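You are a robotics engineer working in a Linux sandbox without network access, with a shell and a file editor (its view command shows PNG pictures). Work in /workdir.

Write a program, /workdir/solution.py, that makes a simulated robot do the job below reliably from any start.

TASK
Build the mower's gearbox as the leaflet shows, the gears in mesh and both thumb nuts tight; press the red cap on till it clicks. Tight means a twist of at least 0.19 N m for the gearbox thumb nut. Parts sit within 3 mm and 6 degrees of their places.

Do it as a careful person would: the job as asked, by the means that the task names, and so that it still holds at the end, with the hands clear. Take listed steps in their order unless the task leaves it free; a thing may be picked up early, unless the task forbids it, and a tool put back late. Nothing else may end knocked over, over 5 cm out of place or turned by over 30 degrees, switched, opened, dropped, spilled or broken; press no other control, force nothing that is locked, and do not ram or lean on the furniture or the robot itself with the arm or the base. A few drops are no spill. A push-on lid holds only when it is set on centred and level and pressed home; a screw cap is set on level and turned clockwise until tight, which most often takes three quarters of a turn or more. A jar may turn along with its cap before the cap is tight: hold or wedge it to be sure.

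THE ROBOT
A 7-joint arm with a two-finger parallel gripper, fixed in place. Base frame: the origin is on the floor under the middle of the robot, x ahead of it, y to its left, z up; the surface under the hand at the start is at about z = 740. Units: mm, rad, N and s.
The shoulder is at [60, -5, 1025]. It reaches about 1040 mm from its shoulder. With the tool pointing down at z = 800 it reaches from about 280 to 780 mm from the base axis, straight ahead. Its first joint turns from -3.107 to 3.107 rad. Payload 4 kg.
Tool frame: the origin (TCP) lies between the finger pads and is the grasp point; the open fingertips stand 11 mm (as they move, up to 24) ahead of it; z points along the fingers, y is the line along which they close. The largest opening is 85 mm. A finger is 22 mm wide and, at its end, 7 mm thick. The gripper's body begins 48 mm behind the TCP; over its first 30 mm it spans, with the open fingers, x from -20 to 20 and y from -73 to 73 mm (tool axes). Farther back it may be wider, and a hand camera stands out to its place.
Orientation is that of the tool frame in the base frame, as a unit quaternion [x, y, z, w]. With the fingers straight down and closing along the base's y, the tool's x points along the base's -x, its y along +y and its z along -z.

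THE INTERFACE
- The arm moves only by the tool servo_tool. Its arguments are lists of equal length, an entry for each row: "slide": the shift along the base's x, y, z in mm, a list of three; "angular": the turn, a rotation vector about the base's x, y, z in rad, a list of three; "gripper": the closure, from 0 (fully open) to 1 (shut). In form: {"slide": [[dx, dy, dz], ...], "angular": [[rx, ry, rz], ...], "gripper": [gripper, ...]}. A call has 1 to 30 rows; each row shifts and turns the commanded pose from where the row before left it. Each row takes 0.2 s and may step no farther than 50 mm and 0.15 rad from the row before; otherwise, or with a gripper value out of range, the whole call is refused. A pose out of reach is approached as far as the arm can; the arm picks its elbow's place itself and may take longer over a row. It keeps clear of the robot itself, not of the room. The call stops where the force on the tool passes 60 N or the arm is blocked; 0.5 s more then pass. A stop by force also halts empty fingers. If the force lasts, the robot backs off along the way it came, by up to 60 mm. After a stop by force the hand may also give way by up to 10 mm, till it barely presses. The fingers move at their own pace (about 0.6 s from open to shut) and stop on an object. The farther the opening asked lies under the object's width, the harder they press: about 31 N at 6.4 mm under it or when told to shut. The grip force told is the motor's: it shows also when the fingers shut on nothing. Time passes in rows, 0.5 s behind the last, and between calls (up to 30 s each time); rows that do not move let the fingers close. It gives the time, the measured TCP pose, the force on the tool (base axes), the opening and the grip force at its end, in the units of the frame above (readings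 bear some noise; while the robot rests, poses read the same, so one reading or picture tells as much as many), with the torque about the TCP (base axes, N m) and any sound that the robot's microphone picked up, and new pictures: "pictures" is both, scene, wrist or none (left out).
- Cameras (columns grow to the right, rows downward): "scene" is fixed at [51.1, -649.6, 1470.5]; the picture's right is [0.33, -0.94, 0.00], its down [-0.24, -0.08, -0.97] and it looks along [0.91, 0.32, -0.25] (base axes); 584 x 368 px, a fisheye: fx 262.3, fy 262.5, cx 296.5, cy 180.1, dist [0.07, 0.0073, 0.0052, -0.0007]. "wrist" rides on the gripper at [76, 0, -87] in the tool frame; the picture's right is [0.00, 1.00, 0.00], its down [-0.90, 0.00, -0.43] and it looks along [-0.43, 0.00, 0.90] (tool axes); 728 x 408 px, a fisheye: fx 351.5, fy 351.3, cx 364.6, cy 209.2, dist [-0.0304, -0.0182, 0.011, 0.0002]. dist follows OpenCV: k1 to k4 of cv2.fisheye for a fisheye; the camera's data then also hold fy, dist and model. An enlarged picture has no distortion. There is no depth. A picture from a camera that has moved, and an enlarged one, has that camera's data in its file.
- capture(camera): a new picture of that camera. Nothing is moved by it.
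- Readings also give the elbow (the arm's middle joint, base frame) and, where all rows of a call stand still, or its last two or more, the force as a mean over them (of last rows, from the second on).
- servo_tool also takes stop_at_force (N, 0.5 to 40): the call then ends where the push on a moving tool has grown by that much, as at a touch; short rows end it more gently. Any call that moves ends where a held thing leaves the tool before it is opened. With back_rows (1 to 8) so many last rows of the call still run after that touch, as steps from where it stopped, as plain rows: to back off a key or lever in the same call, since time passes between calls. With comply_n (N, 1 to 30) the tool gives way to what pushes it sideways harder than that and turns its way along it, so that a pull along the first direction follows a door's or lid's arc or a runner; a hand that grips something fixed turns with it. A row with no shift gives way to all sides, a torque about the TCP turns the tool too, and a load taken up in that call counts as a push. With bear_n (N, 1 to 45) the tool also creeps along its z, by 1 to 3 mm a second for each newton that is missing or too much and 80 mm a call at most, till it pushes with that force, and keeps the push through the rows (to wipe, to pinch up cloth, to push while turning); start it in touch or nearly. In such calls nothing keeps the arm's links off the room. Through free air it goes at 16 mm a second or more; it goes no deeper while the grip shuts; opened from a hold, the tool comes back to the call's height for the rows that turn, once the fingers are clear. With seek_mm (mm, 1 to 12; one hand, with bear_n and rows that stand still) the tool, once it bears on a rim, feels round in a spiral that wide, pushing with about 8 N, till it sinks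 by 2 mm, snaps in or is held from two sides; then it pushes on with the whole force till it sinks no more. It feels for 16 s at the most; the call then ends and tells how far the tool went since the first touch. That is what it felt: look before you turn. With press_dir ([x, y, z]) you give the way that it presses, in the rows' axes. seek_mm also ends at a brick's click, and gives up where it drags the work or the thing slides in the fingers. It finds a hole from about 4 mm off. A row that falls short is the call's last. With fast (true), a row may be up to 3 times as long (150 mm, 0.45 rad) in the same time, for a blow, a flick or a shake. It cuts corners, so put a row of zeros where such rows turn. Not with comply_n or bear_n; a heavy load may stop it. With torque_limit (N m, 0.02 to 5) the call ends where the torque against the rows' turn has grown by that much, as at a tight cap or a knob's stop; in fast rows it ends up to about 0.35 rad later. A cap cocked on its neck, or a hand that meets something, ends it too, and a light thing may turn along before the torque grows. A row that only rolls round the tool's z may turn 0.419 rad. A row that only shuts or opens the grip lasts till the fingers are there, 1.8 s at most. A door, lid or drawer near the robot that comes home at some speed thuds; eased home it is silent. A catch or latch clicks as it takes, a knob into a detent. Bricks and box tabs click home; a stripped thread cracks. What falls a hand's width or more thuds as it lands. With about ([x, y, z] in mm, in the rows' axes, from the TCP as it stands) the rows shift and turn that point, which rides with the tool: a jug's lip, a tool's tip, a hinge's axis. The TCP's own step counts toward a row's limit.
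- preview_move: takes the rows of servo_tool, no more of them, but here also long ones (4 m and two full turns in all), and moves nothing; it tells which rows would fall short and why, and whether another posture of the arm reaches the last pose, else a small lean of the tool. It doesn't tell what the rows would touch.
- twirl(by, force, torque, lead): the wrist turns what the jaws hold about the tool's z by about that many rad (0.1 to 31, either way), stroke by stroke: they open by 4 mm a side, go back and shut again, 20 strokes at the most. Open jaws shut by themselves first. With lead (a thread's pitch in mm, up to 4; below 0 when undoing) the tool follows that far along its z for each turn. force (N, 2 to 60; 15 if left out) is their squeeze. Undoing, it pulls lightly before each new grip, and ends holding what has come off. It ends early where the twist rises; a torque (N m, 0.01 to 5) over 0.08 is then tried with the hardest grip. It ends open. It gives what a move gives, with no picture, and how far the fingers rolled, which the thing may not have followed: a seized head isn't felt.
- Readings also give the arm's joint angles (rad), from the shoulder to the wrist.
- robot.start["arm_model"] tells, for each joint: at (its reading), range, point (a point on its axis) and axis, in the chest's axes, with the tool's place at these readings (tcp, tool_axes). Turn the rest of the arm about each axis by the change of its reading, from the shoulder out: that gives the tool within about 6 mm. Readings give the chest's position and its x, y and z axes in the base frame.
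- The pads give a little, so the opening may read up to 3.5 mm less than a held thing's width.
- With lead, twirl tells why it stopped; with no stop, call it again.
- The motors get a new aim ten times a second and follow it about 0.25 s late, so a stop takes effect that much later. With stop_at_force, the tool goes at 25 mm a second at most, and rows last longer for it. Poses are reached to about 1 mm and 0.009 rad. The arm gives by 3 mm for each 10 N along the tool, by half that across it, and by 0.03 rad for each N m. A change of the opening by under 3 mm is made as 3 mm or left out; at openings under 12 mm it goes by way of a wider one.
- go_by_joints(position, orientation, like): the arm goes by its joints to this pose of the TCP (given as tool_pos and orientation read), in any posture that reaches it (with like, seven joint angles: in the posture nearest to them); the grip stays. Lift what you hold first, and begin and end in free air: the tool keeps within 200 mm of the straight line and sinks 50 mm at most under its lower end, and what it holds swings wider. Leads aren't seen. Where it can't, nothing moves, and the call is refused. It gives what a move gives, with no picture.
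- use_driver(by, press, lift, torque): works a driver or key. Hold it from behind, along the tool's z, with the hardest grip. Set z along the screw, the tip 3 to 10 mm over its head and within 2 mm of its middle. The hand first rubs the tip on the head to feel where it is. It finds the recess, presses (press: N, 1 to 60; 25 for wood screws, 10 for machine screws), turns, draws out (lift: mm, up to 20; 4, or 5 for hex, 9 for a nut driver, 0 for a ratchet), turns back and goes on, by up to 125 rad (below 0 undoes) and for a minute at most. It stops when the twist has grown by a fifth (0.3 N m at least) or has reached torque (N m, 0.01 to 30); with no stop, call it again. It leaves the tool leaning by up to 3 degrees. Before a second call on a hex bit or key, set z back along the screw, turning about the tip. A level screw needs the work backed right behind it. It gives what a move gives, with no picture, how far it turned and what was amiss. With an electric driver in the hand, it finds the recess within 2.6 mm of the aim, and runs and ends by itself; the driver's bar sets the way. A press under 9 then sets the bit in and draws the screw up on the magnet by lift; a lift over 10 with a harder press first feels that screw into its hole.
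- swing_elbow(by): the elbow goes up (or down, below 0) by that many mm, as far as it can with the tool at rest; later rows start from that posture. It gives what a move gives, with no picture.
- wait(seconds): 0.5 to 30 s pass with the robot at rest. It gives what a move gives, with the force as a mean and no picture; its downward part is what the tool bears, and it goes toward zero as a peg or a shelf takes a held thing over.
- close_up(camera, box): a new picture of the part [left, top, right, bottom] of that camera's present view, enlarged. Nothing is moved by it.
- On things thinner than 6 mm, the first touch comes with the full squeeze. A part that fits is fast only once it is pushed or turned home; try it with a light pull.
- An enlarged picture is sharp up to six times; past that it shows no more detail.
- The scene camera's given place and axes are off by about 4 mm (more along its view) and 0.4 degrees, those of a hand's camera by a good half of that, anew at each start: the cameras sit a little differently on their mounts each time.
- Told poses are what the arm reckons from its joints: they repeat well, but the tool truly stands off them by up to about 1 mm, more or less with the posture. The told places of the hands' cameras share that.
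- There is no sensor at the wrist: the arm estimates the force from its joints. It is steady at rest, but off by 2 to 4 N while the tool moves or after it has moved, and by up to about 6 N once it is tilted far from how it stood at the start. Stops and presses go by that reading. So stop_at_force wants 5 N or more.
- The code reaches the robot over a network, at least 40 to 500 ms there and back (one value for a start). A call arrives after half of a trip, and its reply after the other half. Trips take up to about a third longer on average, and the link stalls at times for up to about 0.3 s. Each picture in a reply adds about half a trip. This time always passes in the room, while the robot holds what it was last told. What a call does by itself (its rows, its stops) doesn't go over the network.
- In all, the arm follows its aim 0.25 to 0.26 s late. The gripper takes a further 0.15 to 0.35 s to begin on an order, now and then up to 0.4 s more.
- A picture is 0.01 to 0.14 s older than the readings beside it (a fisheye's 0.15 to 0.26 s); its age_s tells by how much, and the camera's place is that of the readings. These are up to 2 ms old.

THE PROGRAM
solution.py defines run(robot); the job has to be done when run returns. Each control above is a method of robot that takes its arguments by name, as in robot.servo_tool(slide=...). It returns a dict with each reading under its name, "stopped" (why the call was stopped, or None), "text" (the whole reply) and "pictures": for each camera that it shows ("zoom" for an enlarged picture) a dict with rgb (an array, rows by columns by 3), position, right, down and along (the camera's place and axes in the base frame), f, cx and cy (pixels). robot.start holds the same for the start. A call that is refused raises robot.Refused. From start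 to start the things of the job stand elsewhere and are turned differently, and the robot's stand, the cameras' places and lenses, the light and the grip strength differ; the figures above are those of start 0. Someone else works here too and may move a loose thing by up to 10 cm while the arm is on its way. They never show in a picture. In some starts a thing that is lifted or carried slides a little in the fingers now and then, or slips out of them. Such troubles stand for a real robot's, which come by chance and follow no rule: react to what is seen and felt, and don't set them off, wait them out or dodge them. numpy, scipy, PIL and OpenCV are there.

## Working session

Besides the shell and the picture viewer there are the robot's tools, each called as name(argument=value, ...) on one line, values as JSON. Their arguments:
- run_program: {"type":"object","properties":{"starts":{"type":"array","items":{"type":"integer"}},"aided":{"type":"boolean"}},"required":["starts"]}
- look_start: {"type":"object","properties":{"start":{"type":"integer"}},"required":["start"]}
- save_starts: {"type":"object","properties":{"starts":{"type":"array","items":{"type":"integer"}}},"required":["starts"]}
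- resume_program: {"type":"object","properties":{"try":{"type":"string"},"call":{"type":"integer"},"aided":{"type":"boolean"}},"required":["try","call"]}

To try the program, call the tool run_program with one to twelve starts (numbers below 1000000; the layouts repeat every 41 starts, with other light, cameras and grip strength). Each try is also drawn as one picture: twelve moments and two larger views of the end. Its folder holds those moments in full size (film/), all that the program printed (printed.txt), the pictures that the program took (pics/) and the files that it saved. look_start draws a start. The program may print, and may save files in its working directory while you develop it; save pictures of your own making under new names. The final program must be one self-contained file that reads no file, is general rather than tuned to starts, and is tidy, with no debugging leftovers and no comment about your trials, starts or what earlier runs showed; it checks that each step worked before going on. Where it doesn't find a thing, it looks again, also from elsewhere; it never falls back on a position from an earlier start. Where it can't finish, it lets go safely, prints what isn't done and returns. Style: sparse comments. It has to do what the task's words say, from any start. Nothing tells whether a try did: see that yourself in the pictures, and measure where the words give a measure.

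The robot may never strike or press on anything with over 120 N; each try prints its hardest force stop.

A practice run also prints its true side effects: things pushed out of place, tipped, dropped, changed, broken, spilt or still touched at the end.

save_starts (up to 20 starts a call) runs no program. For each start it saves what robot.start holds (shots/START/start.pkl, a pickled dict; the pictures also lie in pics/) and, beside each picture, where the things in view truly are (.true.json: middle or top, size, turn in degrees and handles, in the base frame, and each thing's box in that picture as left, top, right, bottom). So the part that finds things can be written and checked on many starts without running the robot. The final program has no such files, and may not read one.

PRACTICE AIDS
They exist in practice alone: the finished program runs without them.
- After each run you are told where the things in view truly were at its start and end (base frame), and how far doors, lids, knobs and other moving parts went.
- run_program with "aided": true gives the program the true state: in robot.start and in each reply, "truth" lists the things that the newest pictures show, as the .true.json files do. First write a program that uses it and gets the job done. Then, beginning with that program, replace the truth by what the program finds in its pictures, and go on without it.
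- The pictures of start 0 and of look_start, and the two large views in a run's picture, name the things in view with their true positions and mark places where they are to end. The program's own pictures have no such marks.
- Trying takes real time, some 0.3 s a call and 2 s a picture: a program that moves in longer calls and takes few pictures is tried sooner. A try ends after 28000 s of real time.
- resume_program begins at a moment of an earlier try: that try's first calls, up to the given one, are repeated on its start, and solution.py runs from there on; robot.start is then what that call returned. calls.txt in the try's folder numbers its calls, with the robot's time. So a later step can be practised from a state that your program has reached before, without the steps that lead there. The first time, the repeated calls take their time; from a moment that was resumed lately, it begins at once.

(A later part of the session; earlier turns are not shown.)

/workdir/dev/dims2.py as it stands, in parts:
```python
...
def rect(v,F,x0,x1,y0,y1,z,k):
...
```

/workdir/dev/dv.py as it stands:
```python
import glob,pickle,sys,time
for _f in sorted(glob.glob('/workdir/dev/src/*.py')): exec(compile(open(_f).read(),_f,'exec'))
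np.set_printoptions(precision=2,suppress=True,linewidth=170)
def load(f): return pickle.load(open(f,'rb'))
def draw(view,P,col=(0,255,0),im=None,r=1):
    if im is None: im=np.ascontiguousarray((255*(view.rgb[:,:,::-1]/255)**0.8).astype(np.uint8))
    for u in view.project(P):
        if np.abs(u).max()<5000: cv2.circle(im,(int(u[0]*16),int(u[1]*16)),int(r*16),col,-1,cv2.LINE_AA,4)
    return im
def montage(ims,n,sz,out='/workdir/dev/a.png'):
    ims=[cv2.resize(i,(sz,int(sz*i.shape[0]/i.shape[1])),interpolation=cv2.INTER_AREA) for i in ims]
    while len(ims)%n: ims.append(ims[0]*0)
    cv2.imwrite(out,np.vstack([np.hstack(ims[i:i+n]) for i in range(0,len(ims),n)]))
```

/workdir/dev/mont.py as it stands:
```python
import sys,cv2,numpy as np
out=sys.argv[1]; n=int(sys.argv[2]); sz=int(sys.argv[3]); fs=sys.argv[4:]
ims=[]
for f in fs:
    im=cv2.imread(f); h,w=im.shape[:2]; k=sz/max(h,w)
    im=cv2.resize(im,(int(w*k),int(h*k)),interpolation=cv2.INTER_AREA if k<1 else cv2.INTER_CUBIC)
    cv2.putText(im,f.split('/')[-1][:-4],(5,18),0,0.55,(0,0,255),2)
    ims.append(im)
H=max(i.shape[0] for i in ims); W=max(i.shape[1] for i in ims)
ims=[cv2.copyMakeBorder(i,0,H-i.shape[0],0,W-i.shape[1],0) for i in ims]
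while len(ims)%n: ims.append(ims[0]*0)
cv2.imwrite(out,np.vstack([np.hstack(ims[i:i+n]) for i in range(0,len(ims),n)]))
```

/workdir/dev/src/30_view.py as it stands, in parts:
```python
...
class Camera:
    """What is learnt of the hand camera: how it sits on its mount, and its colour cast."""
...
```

run_program(starts=[0,21,14], aided=true)

```text
start 0: the program ran to its end; ended at 37 s after 19 calls; force stops 0; side effects: none; picture: runs/010_start0/film.png
truly, at the start (base frame, mm): bronze bushing middle [242.0, 450.0, 751.0], turned 150.0 degrees; plain shaft middle [580.0, 169.0, 788.0], turned -46.0 degrees; plain shaft middle [610.0, 138.0, 788.0], turned -46.0 degrees; short spacer middle [314.0, 637.0, 744.0], turned -134.0 degrees; double gear middle [43.0, 578.0, 752.0], turned 53.0 degrees; long spacer middle [163.0, 389.0, 751.0], turned -148.0 degrees; long spacer middle [195.0, 422.0, 751.0], turned 145.0 degrees; double gear middle [155.0, 494.0, 752.0], turned -129.0 degrees; short spacer middle [320.0, 534.0, 744.0], turned 179.0 degrees; input shaft middle [860.0, 99.0, 794.0], turned -156.0 degrees; output shaft middle [521.0, 70.0, 780.0], turned -118.0 degrees; bronze gear middle [679.0, -108.0, 749.0], turned -143.0 degrees; gearbox cover middle [341.0, 219.0, 752.0], turned -43.0 degrees; belt pulley middle [545.0, -11.0, 749.0], turned 128.0 degrees; gearbox thumb nut middle [359.0, 585.0, 752.0], turned -160.0 degrees; gearbox thumb nut middle [53.0, 421.0, 752.0], turned 44.0 degrees
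truly, at the end (base frame, mm): bronze bushing middle [242.0, 450.0, 751.0], turned 150.0 degrees; plain shaft middle [580.0, 169.0, 788.0], turned -46.0 degrees; plain shaft middle [610.0, 138.0, 788.0], turned -46.0 degrees; dowel pin middle [615.0, 396.0, 754.0], turned -89.0 degrees; short spacer middle [314.0, 637.0, 744.0], turned -134.0 degrees; double gear middle [43.0, 578.0, 752.0], turned 53.0 degrees; long spacer middle [163.0, 389.0, 751.0], turned -148.0 degrees; long spacer middle [195.0, 422.0, 751.0], turned 145.0 degrees; double gear middle [155.0, 494.0, 752.0], turned -129.0 degrees; short spacer middle [320.0, 534.0, 744.0], turned 179.0 degrees; input shaft middle [860.0, 99.0, 794.0], turned -156.0 degrees; output shaft middle [521.0, 70.0, 780.0], turned -118.0 degrees; bronze gear middle [679.0, -108.0, 749.0], turned -143.0 degrees; gearbox cover middle [341.0, 219.0, 752.0], turned -43.0 degrees; belt pulley middle [545.0, -11.0, 749.0], turned 128.0 degrees; gearbox thumb nut middle [359.0, 585.0, 752.0], turned -160.0 degrees
[0.065, 0.276, -0.585, 1.443, 0.152, 1.468, 2.494] [ 0.5   0.22  0.    1.46 -0.    1.46  2.64]
goto [ 550.   -0. 1109.] err [-0.1  0.1 -0.2] ease 0.57 [ 0.    0.12  0.    1.63 -0.    0.96  0.  ] [-0.023, 0.117, -0.021, 1.627, 0.0, 0.958, 0.003] None 7.5
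[-0.023, 0.117, -0.021, 1.627, 0.0, 0.958, 0.003] 7.5
(728, 728, 3) 169.7
goto [ 719.  -43. 1069.] err [-0.2 -0.4 -0.2] ease 1.00 [-0.06  0.54  0.    1.15 -0.    1.01  0.  ] [-0.058, 0.538, 0.017, 1.152, -0.014, 1.011, 0.012] None 9.9
goto [ 677.  236. 1069.] err [0.  0.6 0.1] ease 1.00 [ 0.37  0.54  0.    1.15  0.    1.01 -0.  ] [0.314, 0.543, -0.096, 1.147, 0.072, 1.014, -0.045] None 13.8
goto [ 527.  467. 1069.] err [0.2 0.  0.1] ease 1.00 [ 0.79  0.54  0.    1.15  0.    1.01 -0.  ] [0.674, 0.559, -0.208, 1.126, 0.148, 1.038, -0.091] None 17.6
goto [ 296.  617. 1069.] err [-0.  -0.1  0.2] ease 1.00 [1.21 0.54 0.   1.15 0.   1.01 0.  ] [1.035, 0.562, -0.316, 1.141, 0.225, 1.026, -0.138] None 21.5
goto [  17.  659. 1069.] err [ 0.2  0.2 -0.3] ease 1.00 [ 1.64  0.54  0.    1.15 -0.    1.01 -0.  ] [1.41, 0.572, -0.421, 1.147, 0.304, 1.025, -0.182] None 25.3
goto [  51.  341. 1069.] err [-0.2 -0.3  0.5] ease 1.00 [ 1.24  0.18  0.    1.68 -0.4   1.49  2.09] [0.415, 0.363, -1.129, 1.656, -0.106, 1.396, 1.747] None 30.6
goto [ 321.  219. 1069.] err [-0.1 -0.1 -0.1] ease 1.00 [ 0.34  0.18  0.    1.68 -0.4   1.49  2.09] [-0.332, 0.278, -0.859, 1.663, -0.22, 1.417, 1.885] None 33.8
goto [ 394.  -69. 1069.] err [-0.4 -0.1  0.2] ease 1.00 [-0.56  0.18  0.    1.68 -0.4   1.49  2.09] [-0.937, 0.208, -0.461, 1.67, -0.318, 1.45, 1.997] None 37.0

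start 21: the program ran to its end; ended at 35 s after 19 calls; force stops 0; side effects: none; picture: runs/010_start21/film.png
truly, at the start (base frame, mm): bronze bushing middle [412.0, 644.0, 751.0], turned -40.0 degrees; plain shaft middle [642.0, 201.0, 788.0], turned -45.0 degrees; dowel pin middle [725.0, -28.0, 754.0], turned 163.0 degrees; bronze bushing middle [486.0, 517.0, 751.0], turned 108.0 degrees; plain shaft middle [673.0, 171.0, 788.0], turned -45.0 degrees; short spacer middle [347.0, 612.0, 744.0], turned 6.0 degrees; double gear middle [89.0, 699.0, 752.0], turned 88.0 degrees; long spacer middle [117.0, 556.0, 751.0], turned 100.0 degrees; long spacer middle [307.0, 424.0, 751.0], turned -50.0 degrees; double gear middle [230.0, 633.0, 752.0], turned 43.0 degrees; short spacer middle [207.0, 409.0, 744.0], turned -20.0 degrees; input shaft middle [676.0, 410.0, 773.0], turned -30.0 degrees; output shaft middle [577.0, 243.0, 788.0], turned -166.0 degrees; bronze gear middle [579.0, 32.0, 749.0], turned -141.0 degrees; gearbox cover middle [392.0, 225.0, 752.0], turned -45.0 degrees; belt pulley middle [821.0, 295.0, 749.0], turned -156.0 degrees
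truly, at the end (base frame, mm): bronze bushing middle [412.0, 644.0, 751.0], turned -40.0 degrees; plain shaft middle [642.0, 201.0, 788.0], turned -45.0 degrees; dowel pin middle [725.0, -28.0, 754.0], turned 163.0 degrees; bronze bushing middle [486.0, 517.0, 751.0], turned 108.0 degrees; plain shaft middle [673.0, 171.0, 788.0], turned -45.0 degrees; dowel pin middle [807.0, 159.0, 754.0], turned 77.0 degrees; short spacer middle [347.0, 612.0, 744.0], turned 6.0 degrees; double gear middle [89.0, 699.0, 752.0], turned 88.0 degrees; long spacer middle [117.0, 556.0, 751.0], turned 100.0 degrees; long spacer middle [307.0, 424.0, 751.0], turned -50.0 degrees; double gear middle [230.0, 633.0, 752.0], turned 43.0 degrees; short spacer middle [207.0, 409.0, 744.0], turned -20.0 degrees; input shaft middle [676.0, 410.0, 773.0], turned -30.0 degrees; output shaft middle [577.0, 243.0, 788.0], turned -166.0 degrees; bronze gear middle [579.0, 32.0, 749.0], turned -141.0 degrees; gearbox cover middle [392.0, 225.0, 752.0], turned -45.0 degrees
[0.087, 0.195, -0.599, 1.513, 0.112, 1.468, 2.452] [0.58 0.15 0.   1.53 0.   1.46 2.57]
goto [ 551.    0. 1109.] err [ 0.1 -0.3  0.1] ease 0.57 [ 0.    0.12  0.    1.63 -0.    0.96  0.  ] [-0.045, 0.119, -0.045, 1.625, 0.003, 0.958, 0.0] None 6.8
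[-0.045, 0.119, -0.045, 1.625, 0.003, 0.958, 0.0] 6.8
(728, 728, 3) 169.7
goto [ 719.  -43. 1069.] err [ 0.2  0.1 -0.8] ease 1.00 [-0.06  0.54  0.    1.15 -0.    1.01  0.  ] [-0.065, 0.539, 0.0, 1.152, 0.005, 1.009, -0.002] None 9.0
goto [ 677.  236. 1069.] err [0.4 0.2 1.4] ease 1.00 [0.37 0.54 0.   1.15 0.   1.01 0.  ] [0.298, 0.546, -0.117, 1.138, 0.08, 1.021, -0.049] None 12.6
goto [ 527.  467. 1069.] err [-0.3  0.  -0.1] ease 1.00 [ 0.79  0.54  0.    1.15  0.    1.01 -0.  ] [0.661, 0.555, -0.227, 1.14, 0.161, 1.023, -0.094] None 16.2
goto [ 296.  617. 1069.] err [ 0.3  0.2 -0.3] ease 1.00 [1.21 0.54 0.   1.15 0.   1.01 0.  ] [1.033, 0.567, -0.326, 1.134, 0.241, 1.033, -0.152] None 19.9
goto [  17.  659. 1069.] err [-0.5 -0.7 -0.2] ease 1.00 [ 1.64  0.54  0.    1.15 -0.    1.01 -0.  ] [1.403, 0.578, -0.436, 1.141, 0.312, 1.035, -0.182] None 23.5
goto [  51.  341. 1069.] err [ 0.2 -0.2  0.2] ease 1.00 [ 1.24  0.18  0.    1.68 -0.4   1.49  2.09] [0.394, 0.391, -1.182, 1.653, -0.075, 1.396, 1.71] None 28.5
goto [ 322.  219. 1069.] err [-0.3  0.  -0.1] ease 1.00 [ 0.34  0.18  0.    1.68 -0.4   1.49  2.09] [-0.386, 0.302, -0.944, 1.66, -0.19, 1.412, 1.845] None 31.5
goto [ 394.  -68. 1069.] err [-0.1 -0.4 -0.1] ease 1.00 [-0.56  0.18  0.    1.68 -0.4   1.49  2.09] [-1.021, 0.223, -0.565, 1.669, -0.298, 1.443, 1.979] None 34.5

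start 14: the program ran to its end; ended at 42 s after 21 calls; force stops 0; side effects: none; picture: runs/010_start14/film.png
truly, at the start (base frame, mm): bronze bushing middle [528.0, -609.0, 751.0], turned 75.0 degrees; plain shaft middle [257.0, -650.0, 788.0], turned -136.0 degrees; dowel pin middle [33.0, -673.0, 754.0], turned -52.0 degrees; bronze bushing middle [477.0, -222.0, 751.0], turned 159.0 degrees; plain shaft middle [226.0, -680.0, 788.0], turned -136.0 degrees; dowel pin middle [5.0, -579.0, 754.0], turned 151.0 degrees; short spacer middle [563.0, -306.0, 744.0], turned -39.0 degrees; double gear middle [752.0, -177.0, 752.0], turned 124.0 degrees; long spacer middle [487.0, -144.0, 751.0], turned 153.0 degrees; long spacer middle [638.0, -475.0, 751.0], turned 65.0 degrees; double gear middle [802.0, -349.0, 752.0], turned 155.0 degrees; short spacer middle [715.0, -54.0, 744.0], turned 145.0 degrees; input shaft middle [32.0, -654.0, 755.0], turned -126.0 degrees; output shaft middle [344.0, -742.0, 780.0], turned 132.0 degrees; bronze gear middle [159.0, -531.0, 749.0], turned -40.0 degrees; gearbox cover middle [334.0, -359.0, 752.0], turned -134.0 degrees
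truly, at the end (base frame, mm): bronze bushing middle [528.0, -609.0, 751.0], turned 75.0 degrees; plain shaft middle [257.0, -650.0, 788.0], turned -136.0 degrees; dowel pin middle [33.0, -673.0, 754.0], turned -52.0 degrees; bronze bushing middle [477.0, -222.0, 751.0], turned 159.0 degrees; plain shaft middle [226.0, -680.0, 788.0], turned -136.0 degrees; dowel pin middle [5.0, -579.0, 754.0], turned 151.0 degrees; short spacer middle [563.0, -306.0, 744.0], turned -39.0 degrees; double gear middle [752.0, -177.0, 752.0], turned 124.0 degrees; long spacer middle [487.0, -144.0, 751.0], turned 153.0 degrees; long spacer middle [638.0, -475.0, 751.0], turned 65.0 degrees; double gear middle [802.0, -349.0, 752.0], turned 155.0 degrees; short spacer middle [715.0, -54.0, 744.0], turned 145.0 degrees; input shaft middle [32.0, -654.0, 755.0], turned -126.0 degrees; output shaft middle [344.0, -742.0, 780.0], turned 132.0 degrees; bronze gear middle [159.0, -531.0, 749.0], turned -40.0 degrees; gearbox cover middle [334.0, -359.0, 752.0], turned -134.0 degrees
[-1.096, 0.281, 0.021, 1.384, -0.005, 1.477, -2.025] [-1.11  0.28  0.    1.38 -0.    1.48 -2.03]
goto [ 550.    0. 1109.] err [-0.4  0.1  0.6] ease 0.57 [ 0.    0.12  0.    1.63 -0.    0.96  0.  ] [-0.651, 0.18, -0.773, 1.604, 0.194, 0.976, -0.162] None 7.2
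[-0.014, 0.117, -0.012, 1.621, -0.002, 0.967, 0.0] 9.9
(728, 728, 3) 169.7
goto [  17. -659. 1069.] err [ 0.2  0.4 -0.7] ease 1.00 [-1.64  0.54  0.    1.15  0.    1.01  0.  ] [-1.339, 0.564, 0.557, 1.176, -0.396, 1.044, 0.255] None 17.6
goto [ 296. -617. 1069.] err [ 0.4 -0.   0.4] ease 1.00 [-1.21  0.54  0.    1.15 -0.    1.01 -0.  ] [-0.97, 0.555, 0.438, 1.157, -0.307, 1.044, 0.192] None 21.1
goto [ 527. -467. 1069.] err [-0.1 -0.1 -0. ] ease 1.00 [-0.79  0.54  0.    1.15 -0.    1.01  0.  ] [-0.6, 0.546, 0.351, 1.159, -0.251, 1.03, 0.154] None 24.7
goto [ 677. -236. 1069.] err [-0.6 -0.4  0.6] ease 1.00 [-0.37  0.54  0.    1.15 -0.    1.01  0.  ] [-0.246, 0.539, 0.227, 1.154, -0.161, 1.023, 0.106] None 28.2
goto [ 719.   43. 1069.] err [0.6 0.2 0.6] ease 1.00 [ 0.06  0.54  0.    1.15  0.    1.01 -0.  ] [0.119, 0.541, 0.101, 1.147, -0.068, 1.019, 0.045] None 31.6
goto [ 401.    9. 1069.] err [-0.1  0.4 -0.1] ease 1.00 [-0.33  0.18  0.    1.68 -0.4   1.49  2.09] [-0.565, 0.192, -0.283, 1.676, -0.353, 1.464, 2.035] None 36.5
goto [ 279. -261. 1069.] err [-0.3 -0.8 -0. ] ease 1.00 [-1.23  0.18  0.    1.68 -0.4   1.49  2.09] [-1.107, 0.182, 0.155, 1.682, -0.419, 1.504, 2.121] None 39.4
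goto [  -8. -334. 1069.] err [ 0.5 -0.2 -0.2] ease 1.00 [-2.13  0.18  0.    1.68 -0.4   1.49  2.09] [-1.644, 0.188, 0.592, 1.698, -0.475, 1.539, 2.203] None 42.3
```

```bash
cd /workdir; ls runs
```

```text
002_start1
004_start1
005_start1
006_start24
007_start24
008_start24
009_start24
010_start0
010_start14
010_start21
```

```bash
cd /workdir; python dev/mont.py dev/a.png 3 560 runs/010_start21/{v0,v1,v2,v3,v4,v5,v6,v7,wide}.png
```

```text
(no output)
```

View /workdir/dev/a.png

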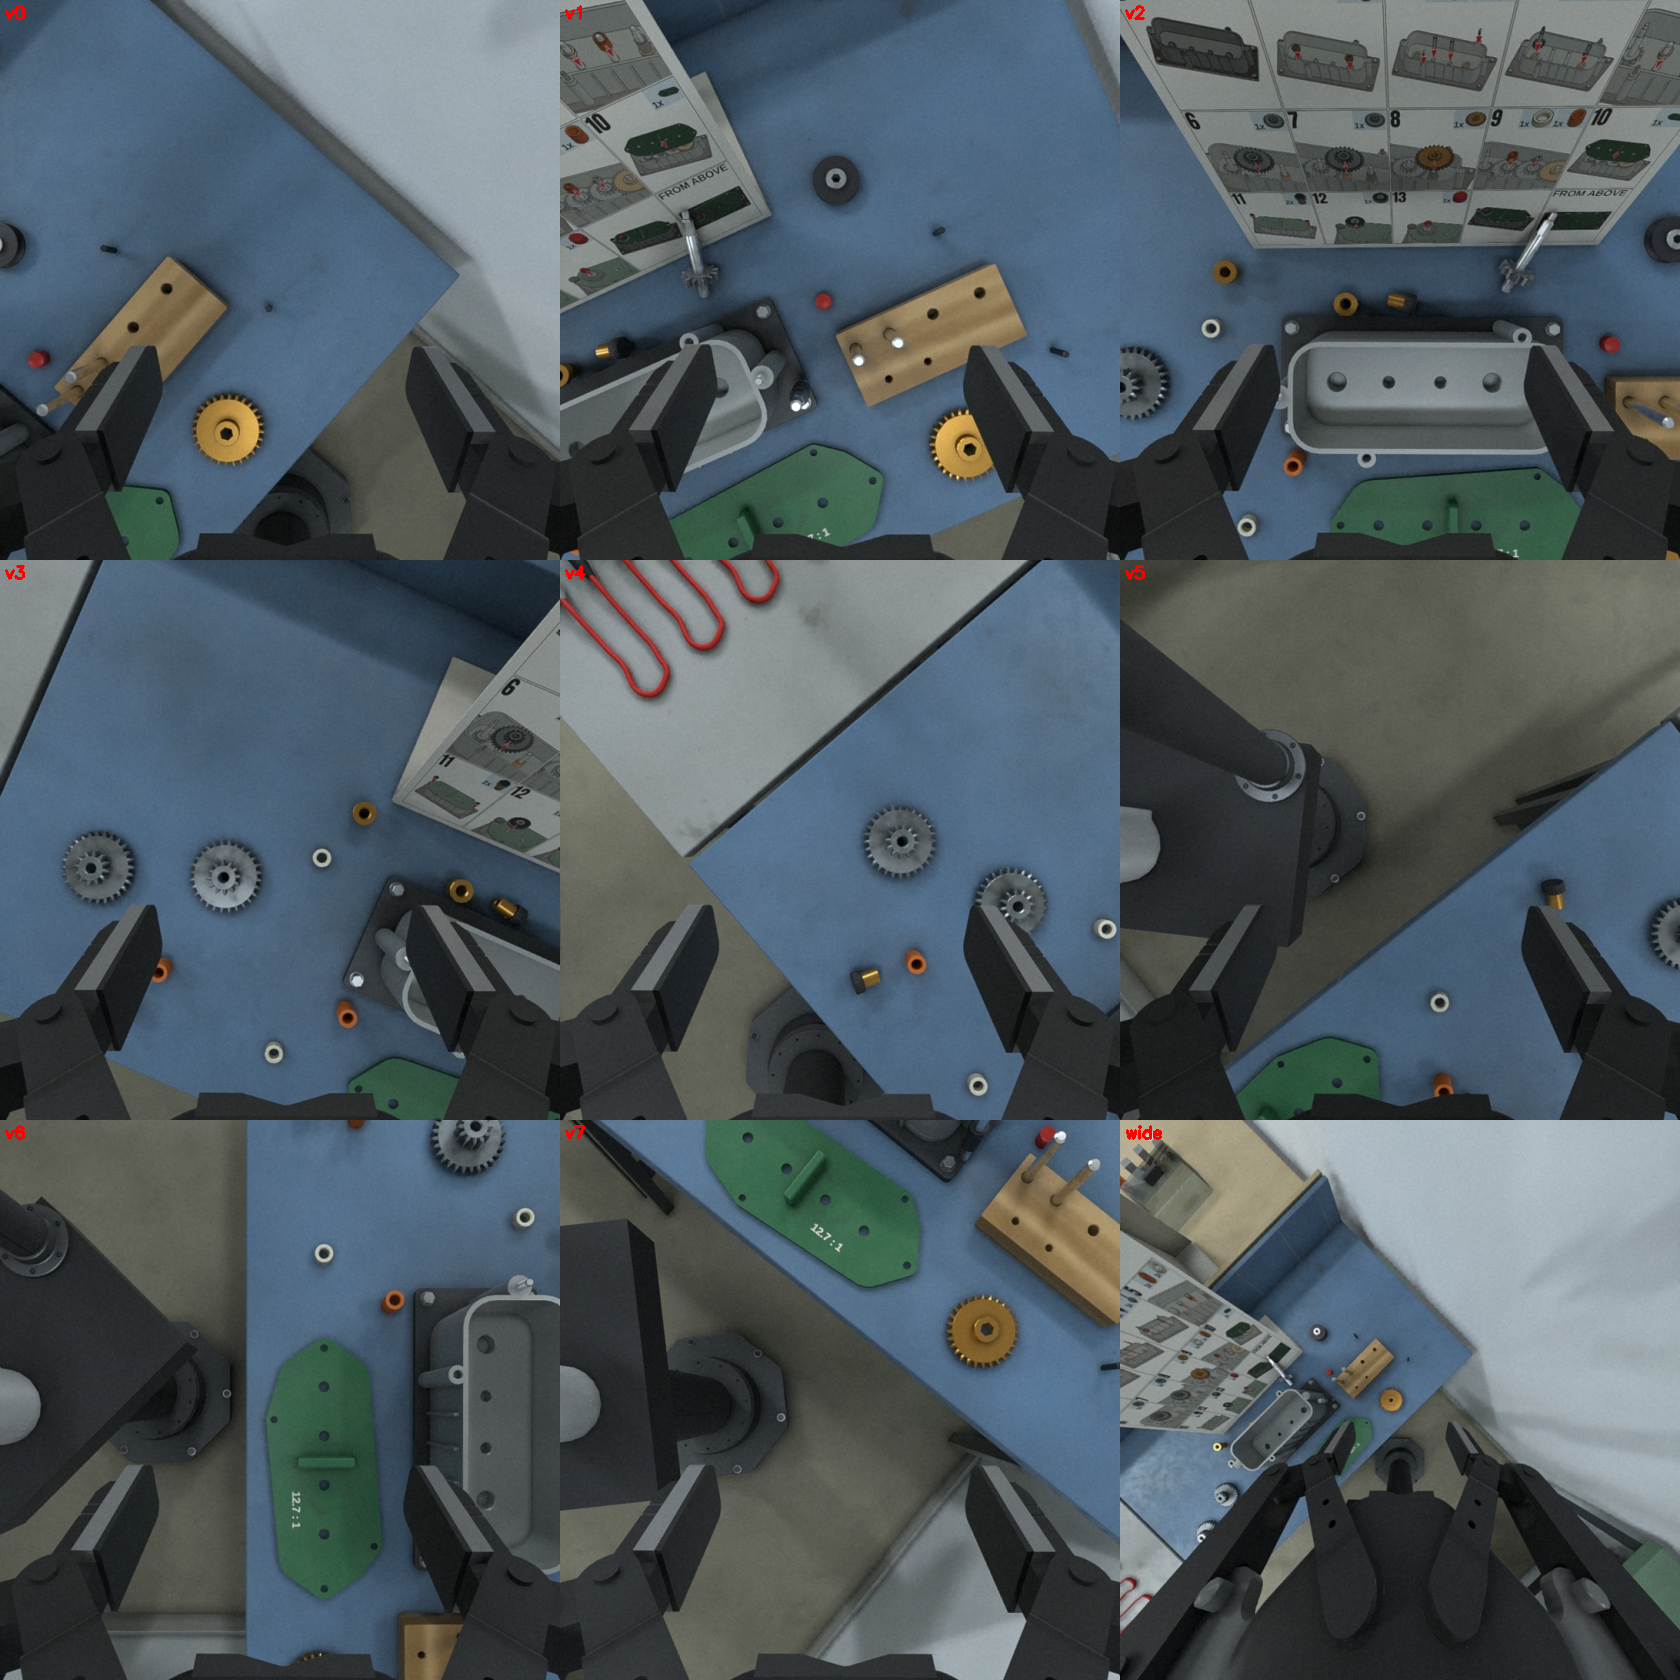

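```bash
cd /workdir; cat > dev/h2.py <<'E'
exec(open('/workdir/dev/dv.py').read())
print(load('/workdir/dev/cal24.pkl'))
cam=Camera()
print(open('/workdir/dev/rect.py').read())
E
python dev/h2.py; cat dev/dims2.py
```

```text
[-1.01  2.8   3.07 -0.74  0.5   0.14 -0.57]
import sys; sys.path.insert(0,'dev')
from tri import *
import cv2
from scipy.spatial.transform import Rotation as Rot
c=load('dev/cal24.pkl').copy(); c[2]=1.8; c[6]=-0.15
def cam(p,c=c):
    R=np.array([p['right'],p['down'],p['along']]).T
    q=dict(p); q['position']=p['position']+R@c[:3]; R=R@Rot.from_rotvec(c[3:6]/100).as_matrix()
    q['right'],q['down'],q['along']=R.T; q['f']=p['f']*(1+c[6]/100); return q
def proj(q,P):
    d=P-q['position']; z=d@q['along']
    return np.stack([d@q['right']/z*q['f']+q['cx'],d@q['down']/z*q['f']+q['cy']],-1)
if __name__=='__main__':
    out=[]
    for n,T,rad,z0,z1,k in [('out',[273,-488],14,-6,86,10),('inp',[507,-486],24,-6,114,7.66),('bush',[420,303],16,-8,30,10),('pulley',[523,-417],30,-12,34,8),('dgear',[396,168],47,-10,36,5),('bgear',[256,-406],47,-10,36,5)]:
        q=cam(load(f'runs/007_start24/{n}1.pkl')['pic'])
        T=np.array(T+[740.]); d=T-q['position']; e=np.cross(d,[0,0,1]); e/=np.linalg.norm(e)
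        a,z=np.meshgrid(np.arange(-rad,rad,1/k),np.arange(z1,z0,-1/k))
        uv=proj(q,T+a[...,None]*e+z[...,None]*np.array([0,0,1])).astype(np.float32)
        im=cv2.remap((255*(q['rgb'][:,:,::-1]/255)**0.7).astype(np.uint8),uv[...,0],uv[...,1],cv2.INTER_CUBIC)
        for zz in range(0,z1,2):
            y=int((z1-zz)*k); cv2.line(im,(0,y),(14 if zz%10==0 else 6,y),(0,255,255),1); cv2.line(im,(im.shape[1]-(14 if zz%10==0 else 6),y),(im.shape[1],y),(0,255,255),1)
            if zz%10==0: cv2.putText(im,str(zz),(15,y+4),0,0.4,(0,255,255),1)
        out.append(im)
    W=np.zeros((925,1600,3),np.uint8)
    for im,(x,y) in zip(out,[(0,0),(285,0),(660,0),(660,400),(1130,0),(1130,260)]):
        W[y:y+im.shape[0],x:x+im.shape[1]]=im[:925-y,:1600-x]
    cv2.imwrite('dev/a.png',W)

exec(open('/workdir/dev/dv.py').read())
from scipy.optimize import least_squares
cam=Camera(); c=load('dev/cal24.pkl'); cam.error=np.r_[c[:2],1.32,c[3:6]/100]
V={i:View(load(f'runs/009_start24/h{i}.pkl')['pic'],cam) for i in range(17)}
def rect(v,F,x0,x1,y0,y1,z,k):
    x,y=np.meshgrid(np.arange(x0,x1,1/k),np.arange(y1,y0,-1/k))
    im=sample((255*(v.rgb[:,:,::-1]/255)**0.8).astype(np.uint8),v.project(F(np.dstack([x,y,0*x+z]))))
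    for a in range(int(x0//10*10),int(x1),10):
        cv2.line(im,(int((a-x0)*k),0),(int((a-x0)*k),8),(0,255,255))
        if a%20==0: cv2.putText(im,str(a),(int((a-x0)*k)-10,20),0,0.35,(0,255,255))
    for a in range(int(y0//10*10),int(y1),10):
        cv2.line(im,(0,int((y1-a)*k)),(8,int((y1-a)*k)),(0,255,255))
        if a%20==0: cv2.putText(im,str(a),(10,int((y1-a)*k)+4),0,0.35,(0,255,255))
    return im
H=Pose.flat(469.7,-71.2,0,-PI/2-0.0015); C=Pose.flat(299.7,-71,0,-PI/2-0.002)
def circ(ids,F,c,r,tag,reach=(8,5,3,2)):
    x=np.r_[c,r].astype(float); a=np.linspace(0,2*PI,60,endpoint=False)
    for w in reach:
        M=[]
        for i in ids:
            v=V[i]; uv,n=v.trace(F(polar(x[3],a)+x[:3]),polar(1.,a+PI/2)@F.R.T); o,wt=v.snap(uv,n,w*v.scale(F(x[:3]))/4 if w>3 else w); M.append((v,n,(uv*n).sum(1)+o,wt))
        x=least_squares(lambda y:np.concatenate([((v.project(F(polar(y[3],a)+y[:3]))*n).sum(1)-t)*wt for v,n,t,wt in M]),x,loss='cauchy',f_scale=0.7).x
    print(tag,x)
ids=[0,1,2,3,4,5,6,8,9]
for u,r in [(0,11.8),(60,7.7),(120,7.7),(180,11.8)]: circ(ids,H,[u,0,768],r,'hole')
for c in [(40,-61),(195,61)]: circ(ids,H,[*c,824],9,'boss'); circ(ids,H,[*c,824],5.3,'mouth',(4,3,2))
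for u in (-47,247): circ(ids,H,[u,0,824],11.5,'studboss'); circ(ids,H,[u,0,839],3.2,'studtip',(3,2))
for c,r in [((-47,0),5),((0,0),6.6),((60,0),6.6),((120,0),6.6),((180,0),6.6),((247,0),5),((40,-61),4.6),((195,61),4.6)]: circ([2,10,11,12,0,1],C,[*c,745],r,'cover')
B=Pose.flat(413.05,-369.73,0,np.arctan2(-527.73+369.73,435.09-413.05))
for c,r in [((0,0),7),((43,0),7),((100,0),7),((160,0),7),((21,-48),5),((71,-48),5)]: circ([13,14],B,[*c,764],r,'block')
a=rect(V[3],H,-80,280,-80,80,824,4); b=rect(V[10],C,-80,280,-80,80,745,4); c=rect(V[13],B,-40,200,-80,40,764,3)
c=cv2.copyMakeBorder(c,0,0,0,a.shape[1]-c.shape[1],0)
cv2.imwrite('dev/a.png',np.vstack([a,b,c]))
```

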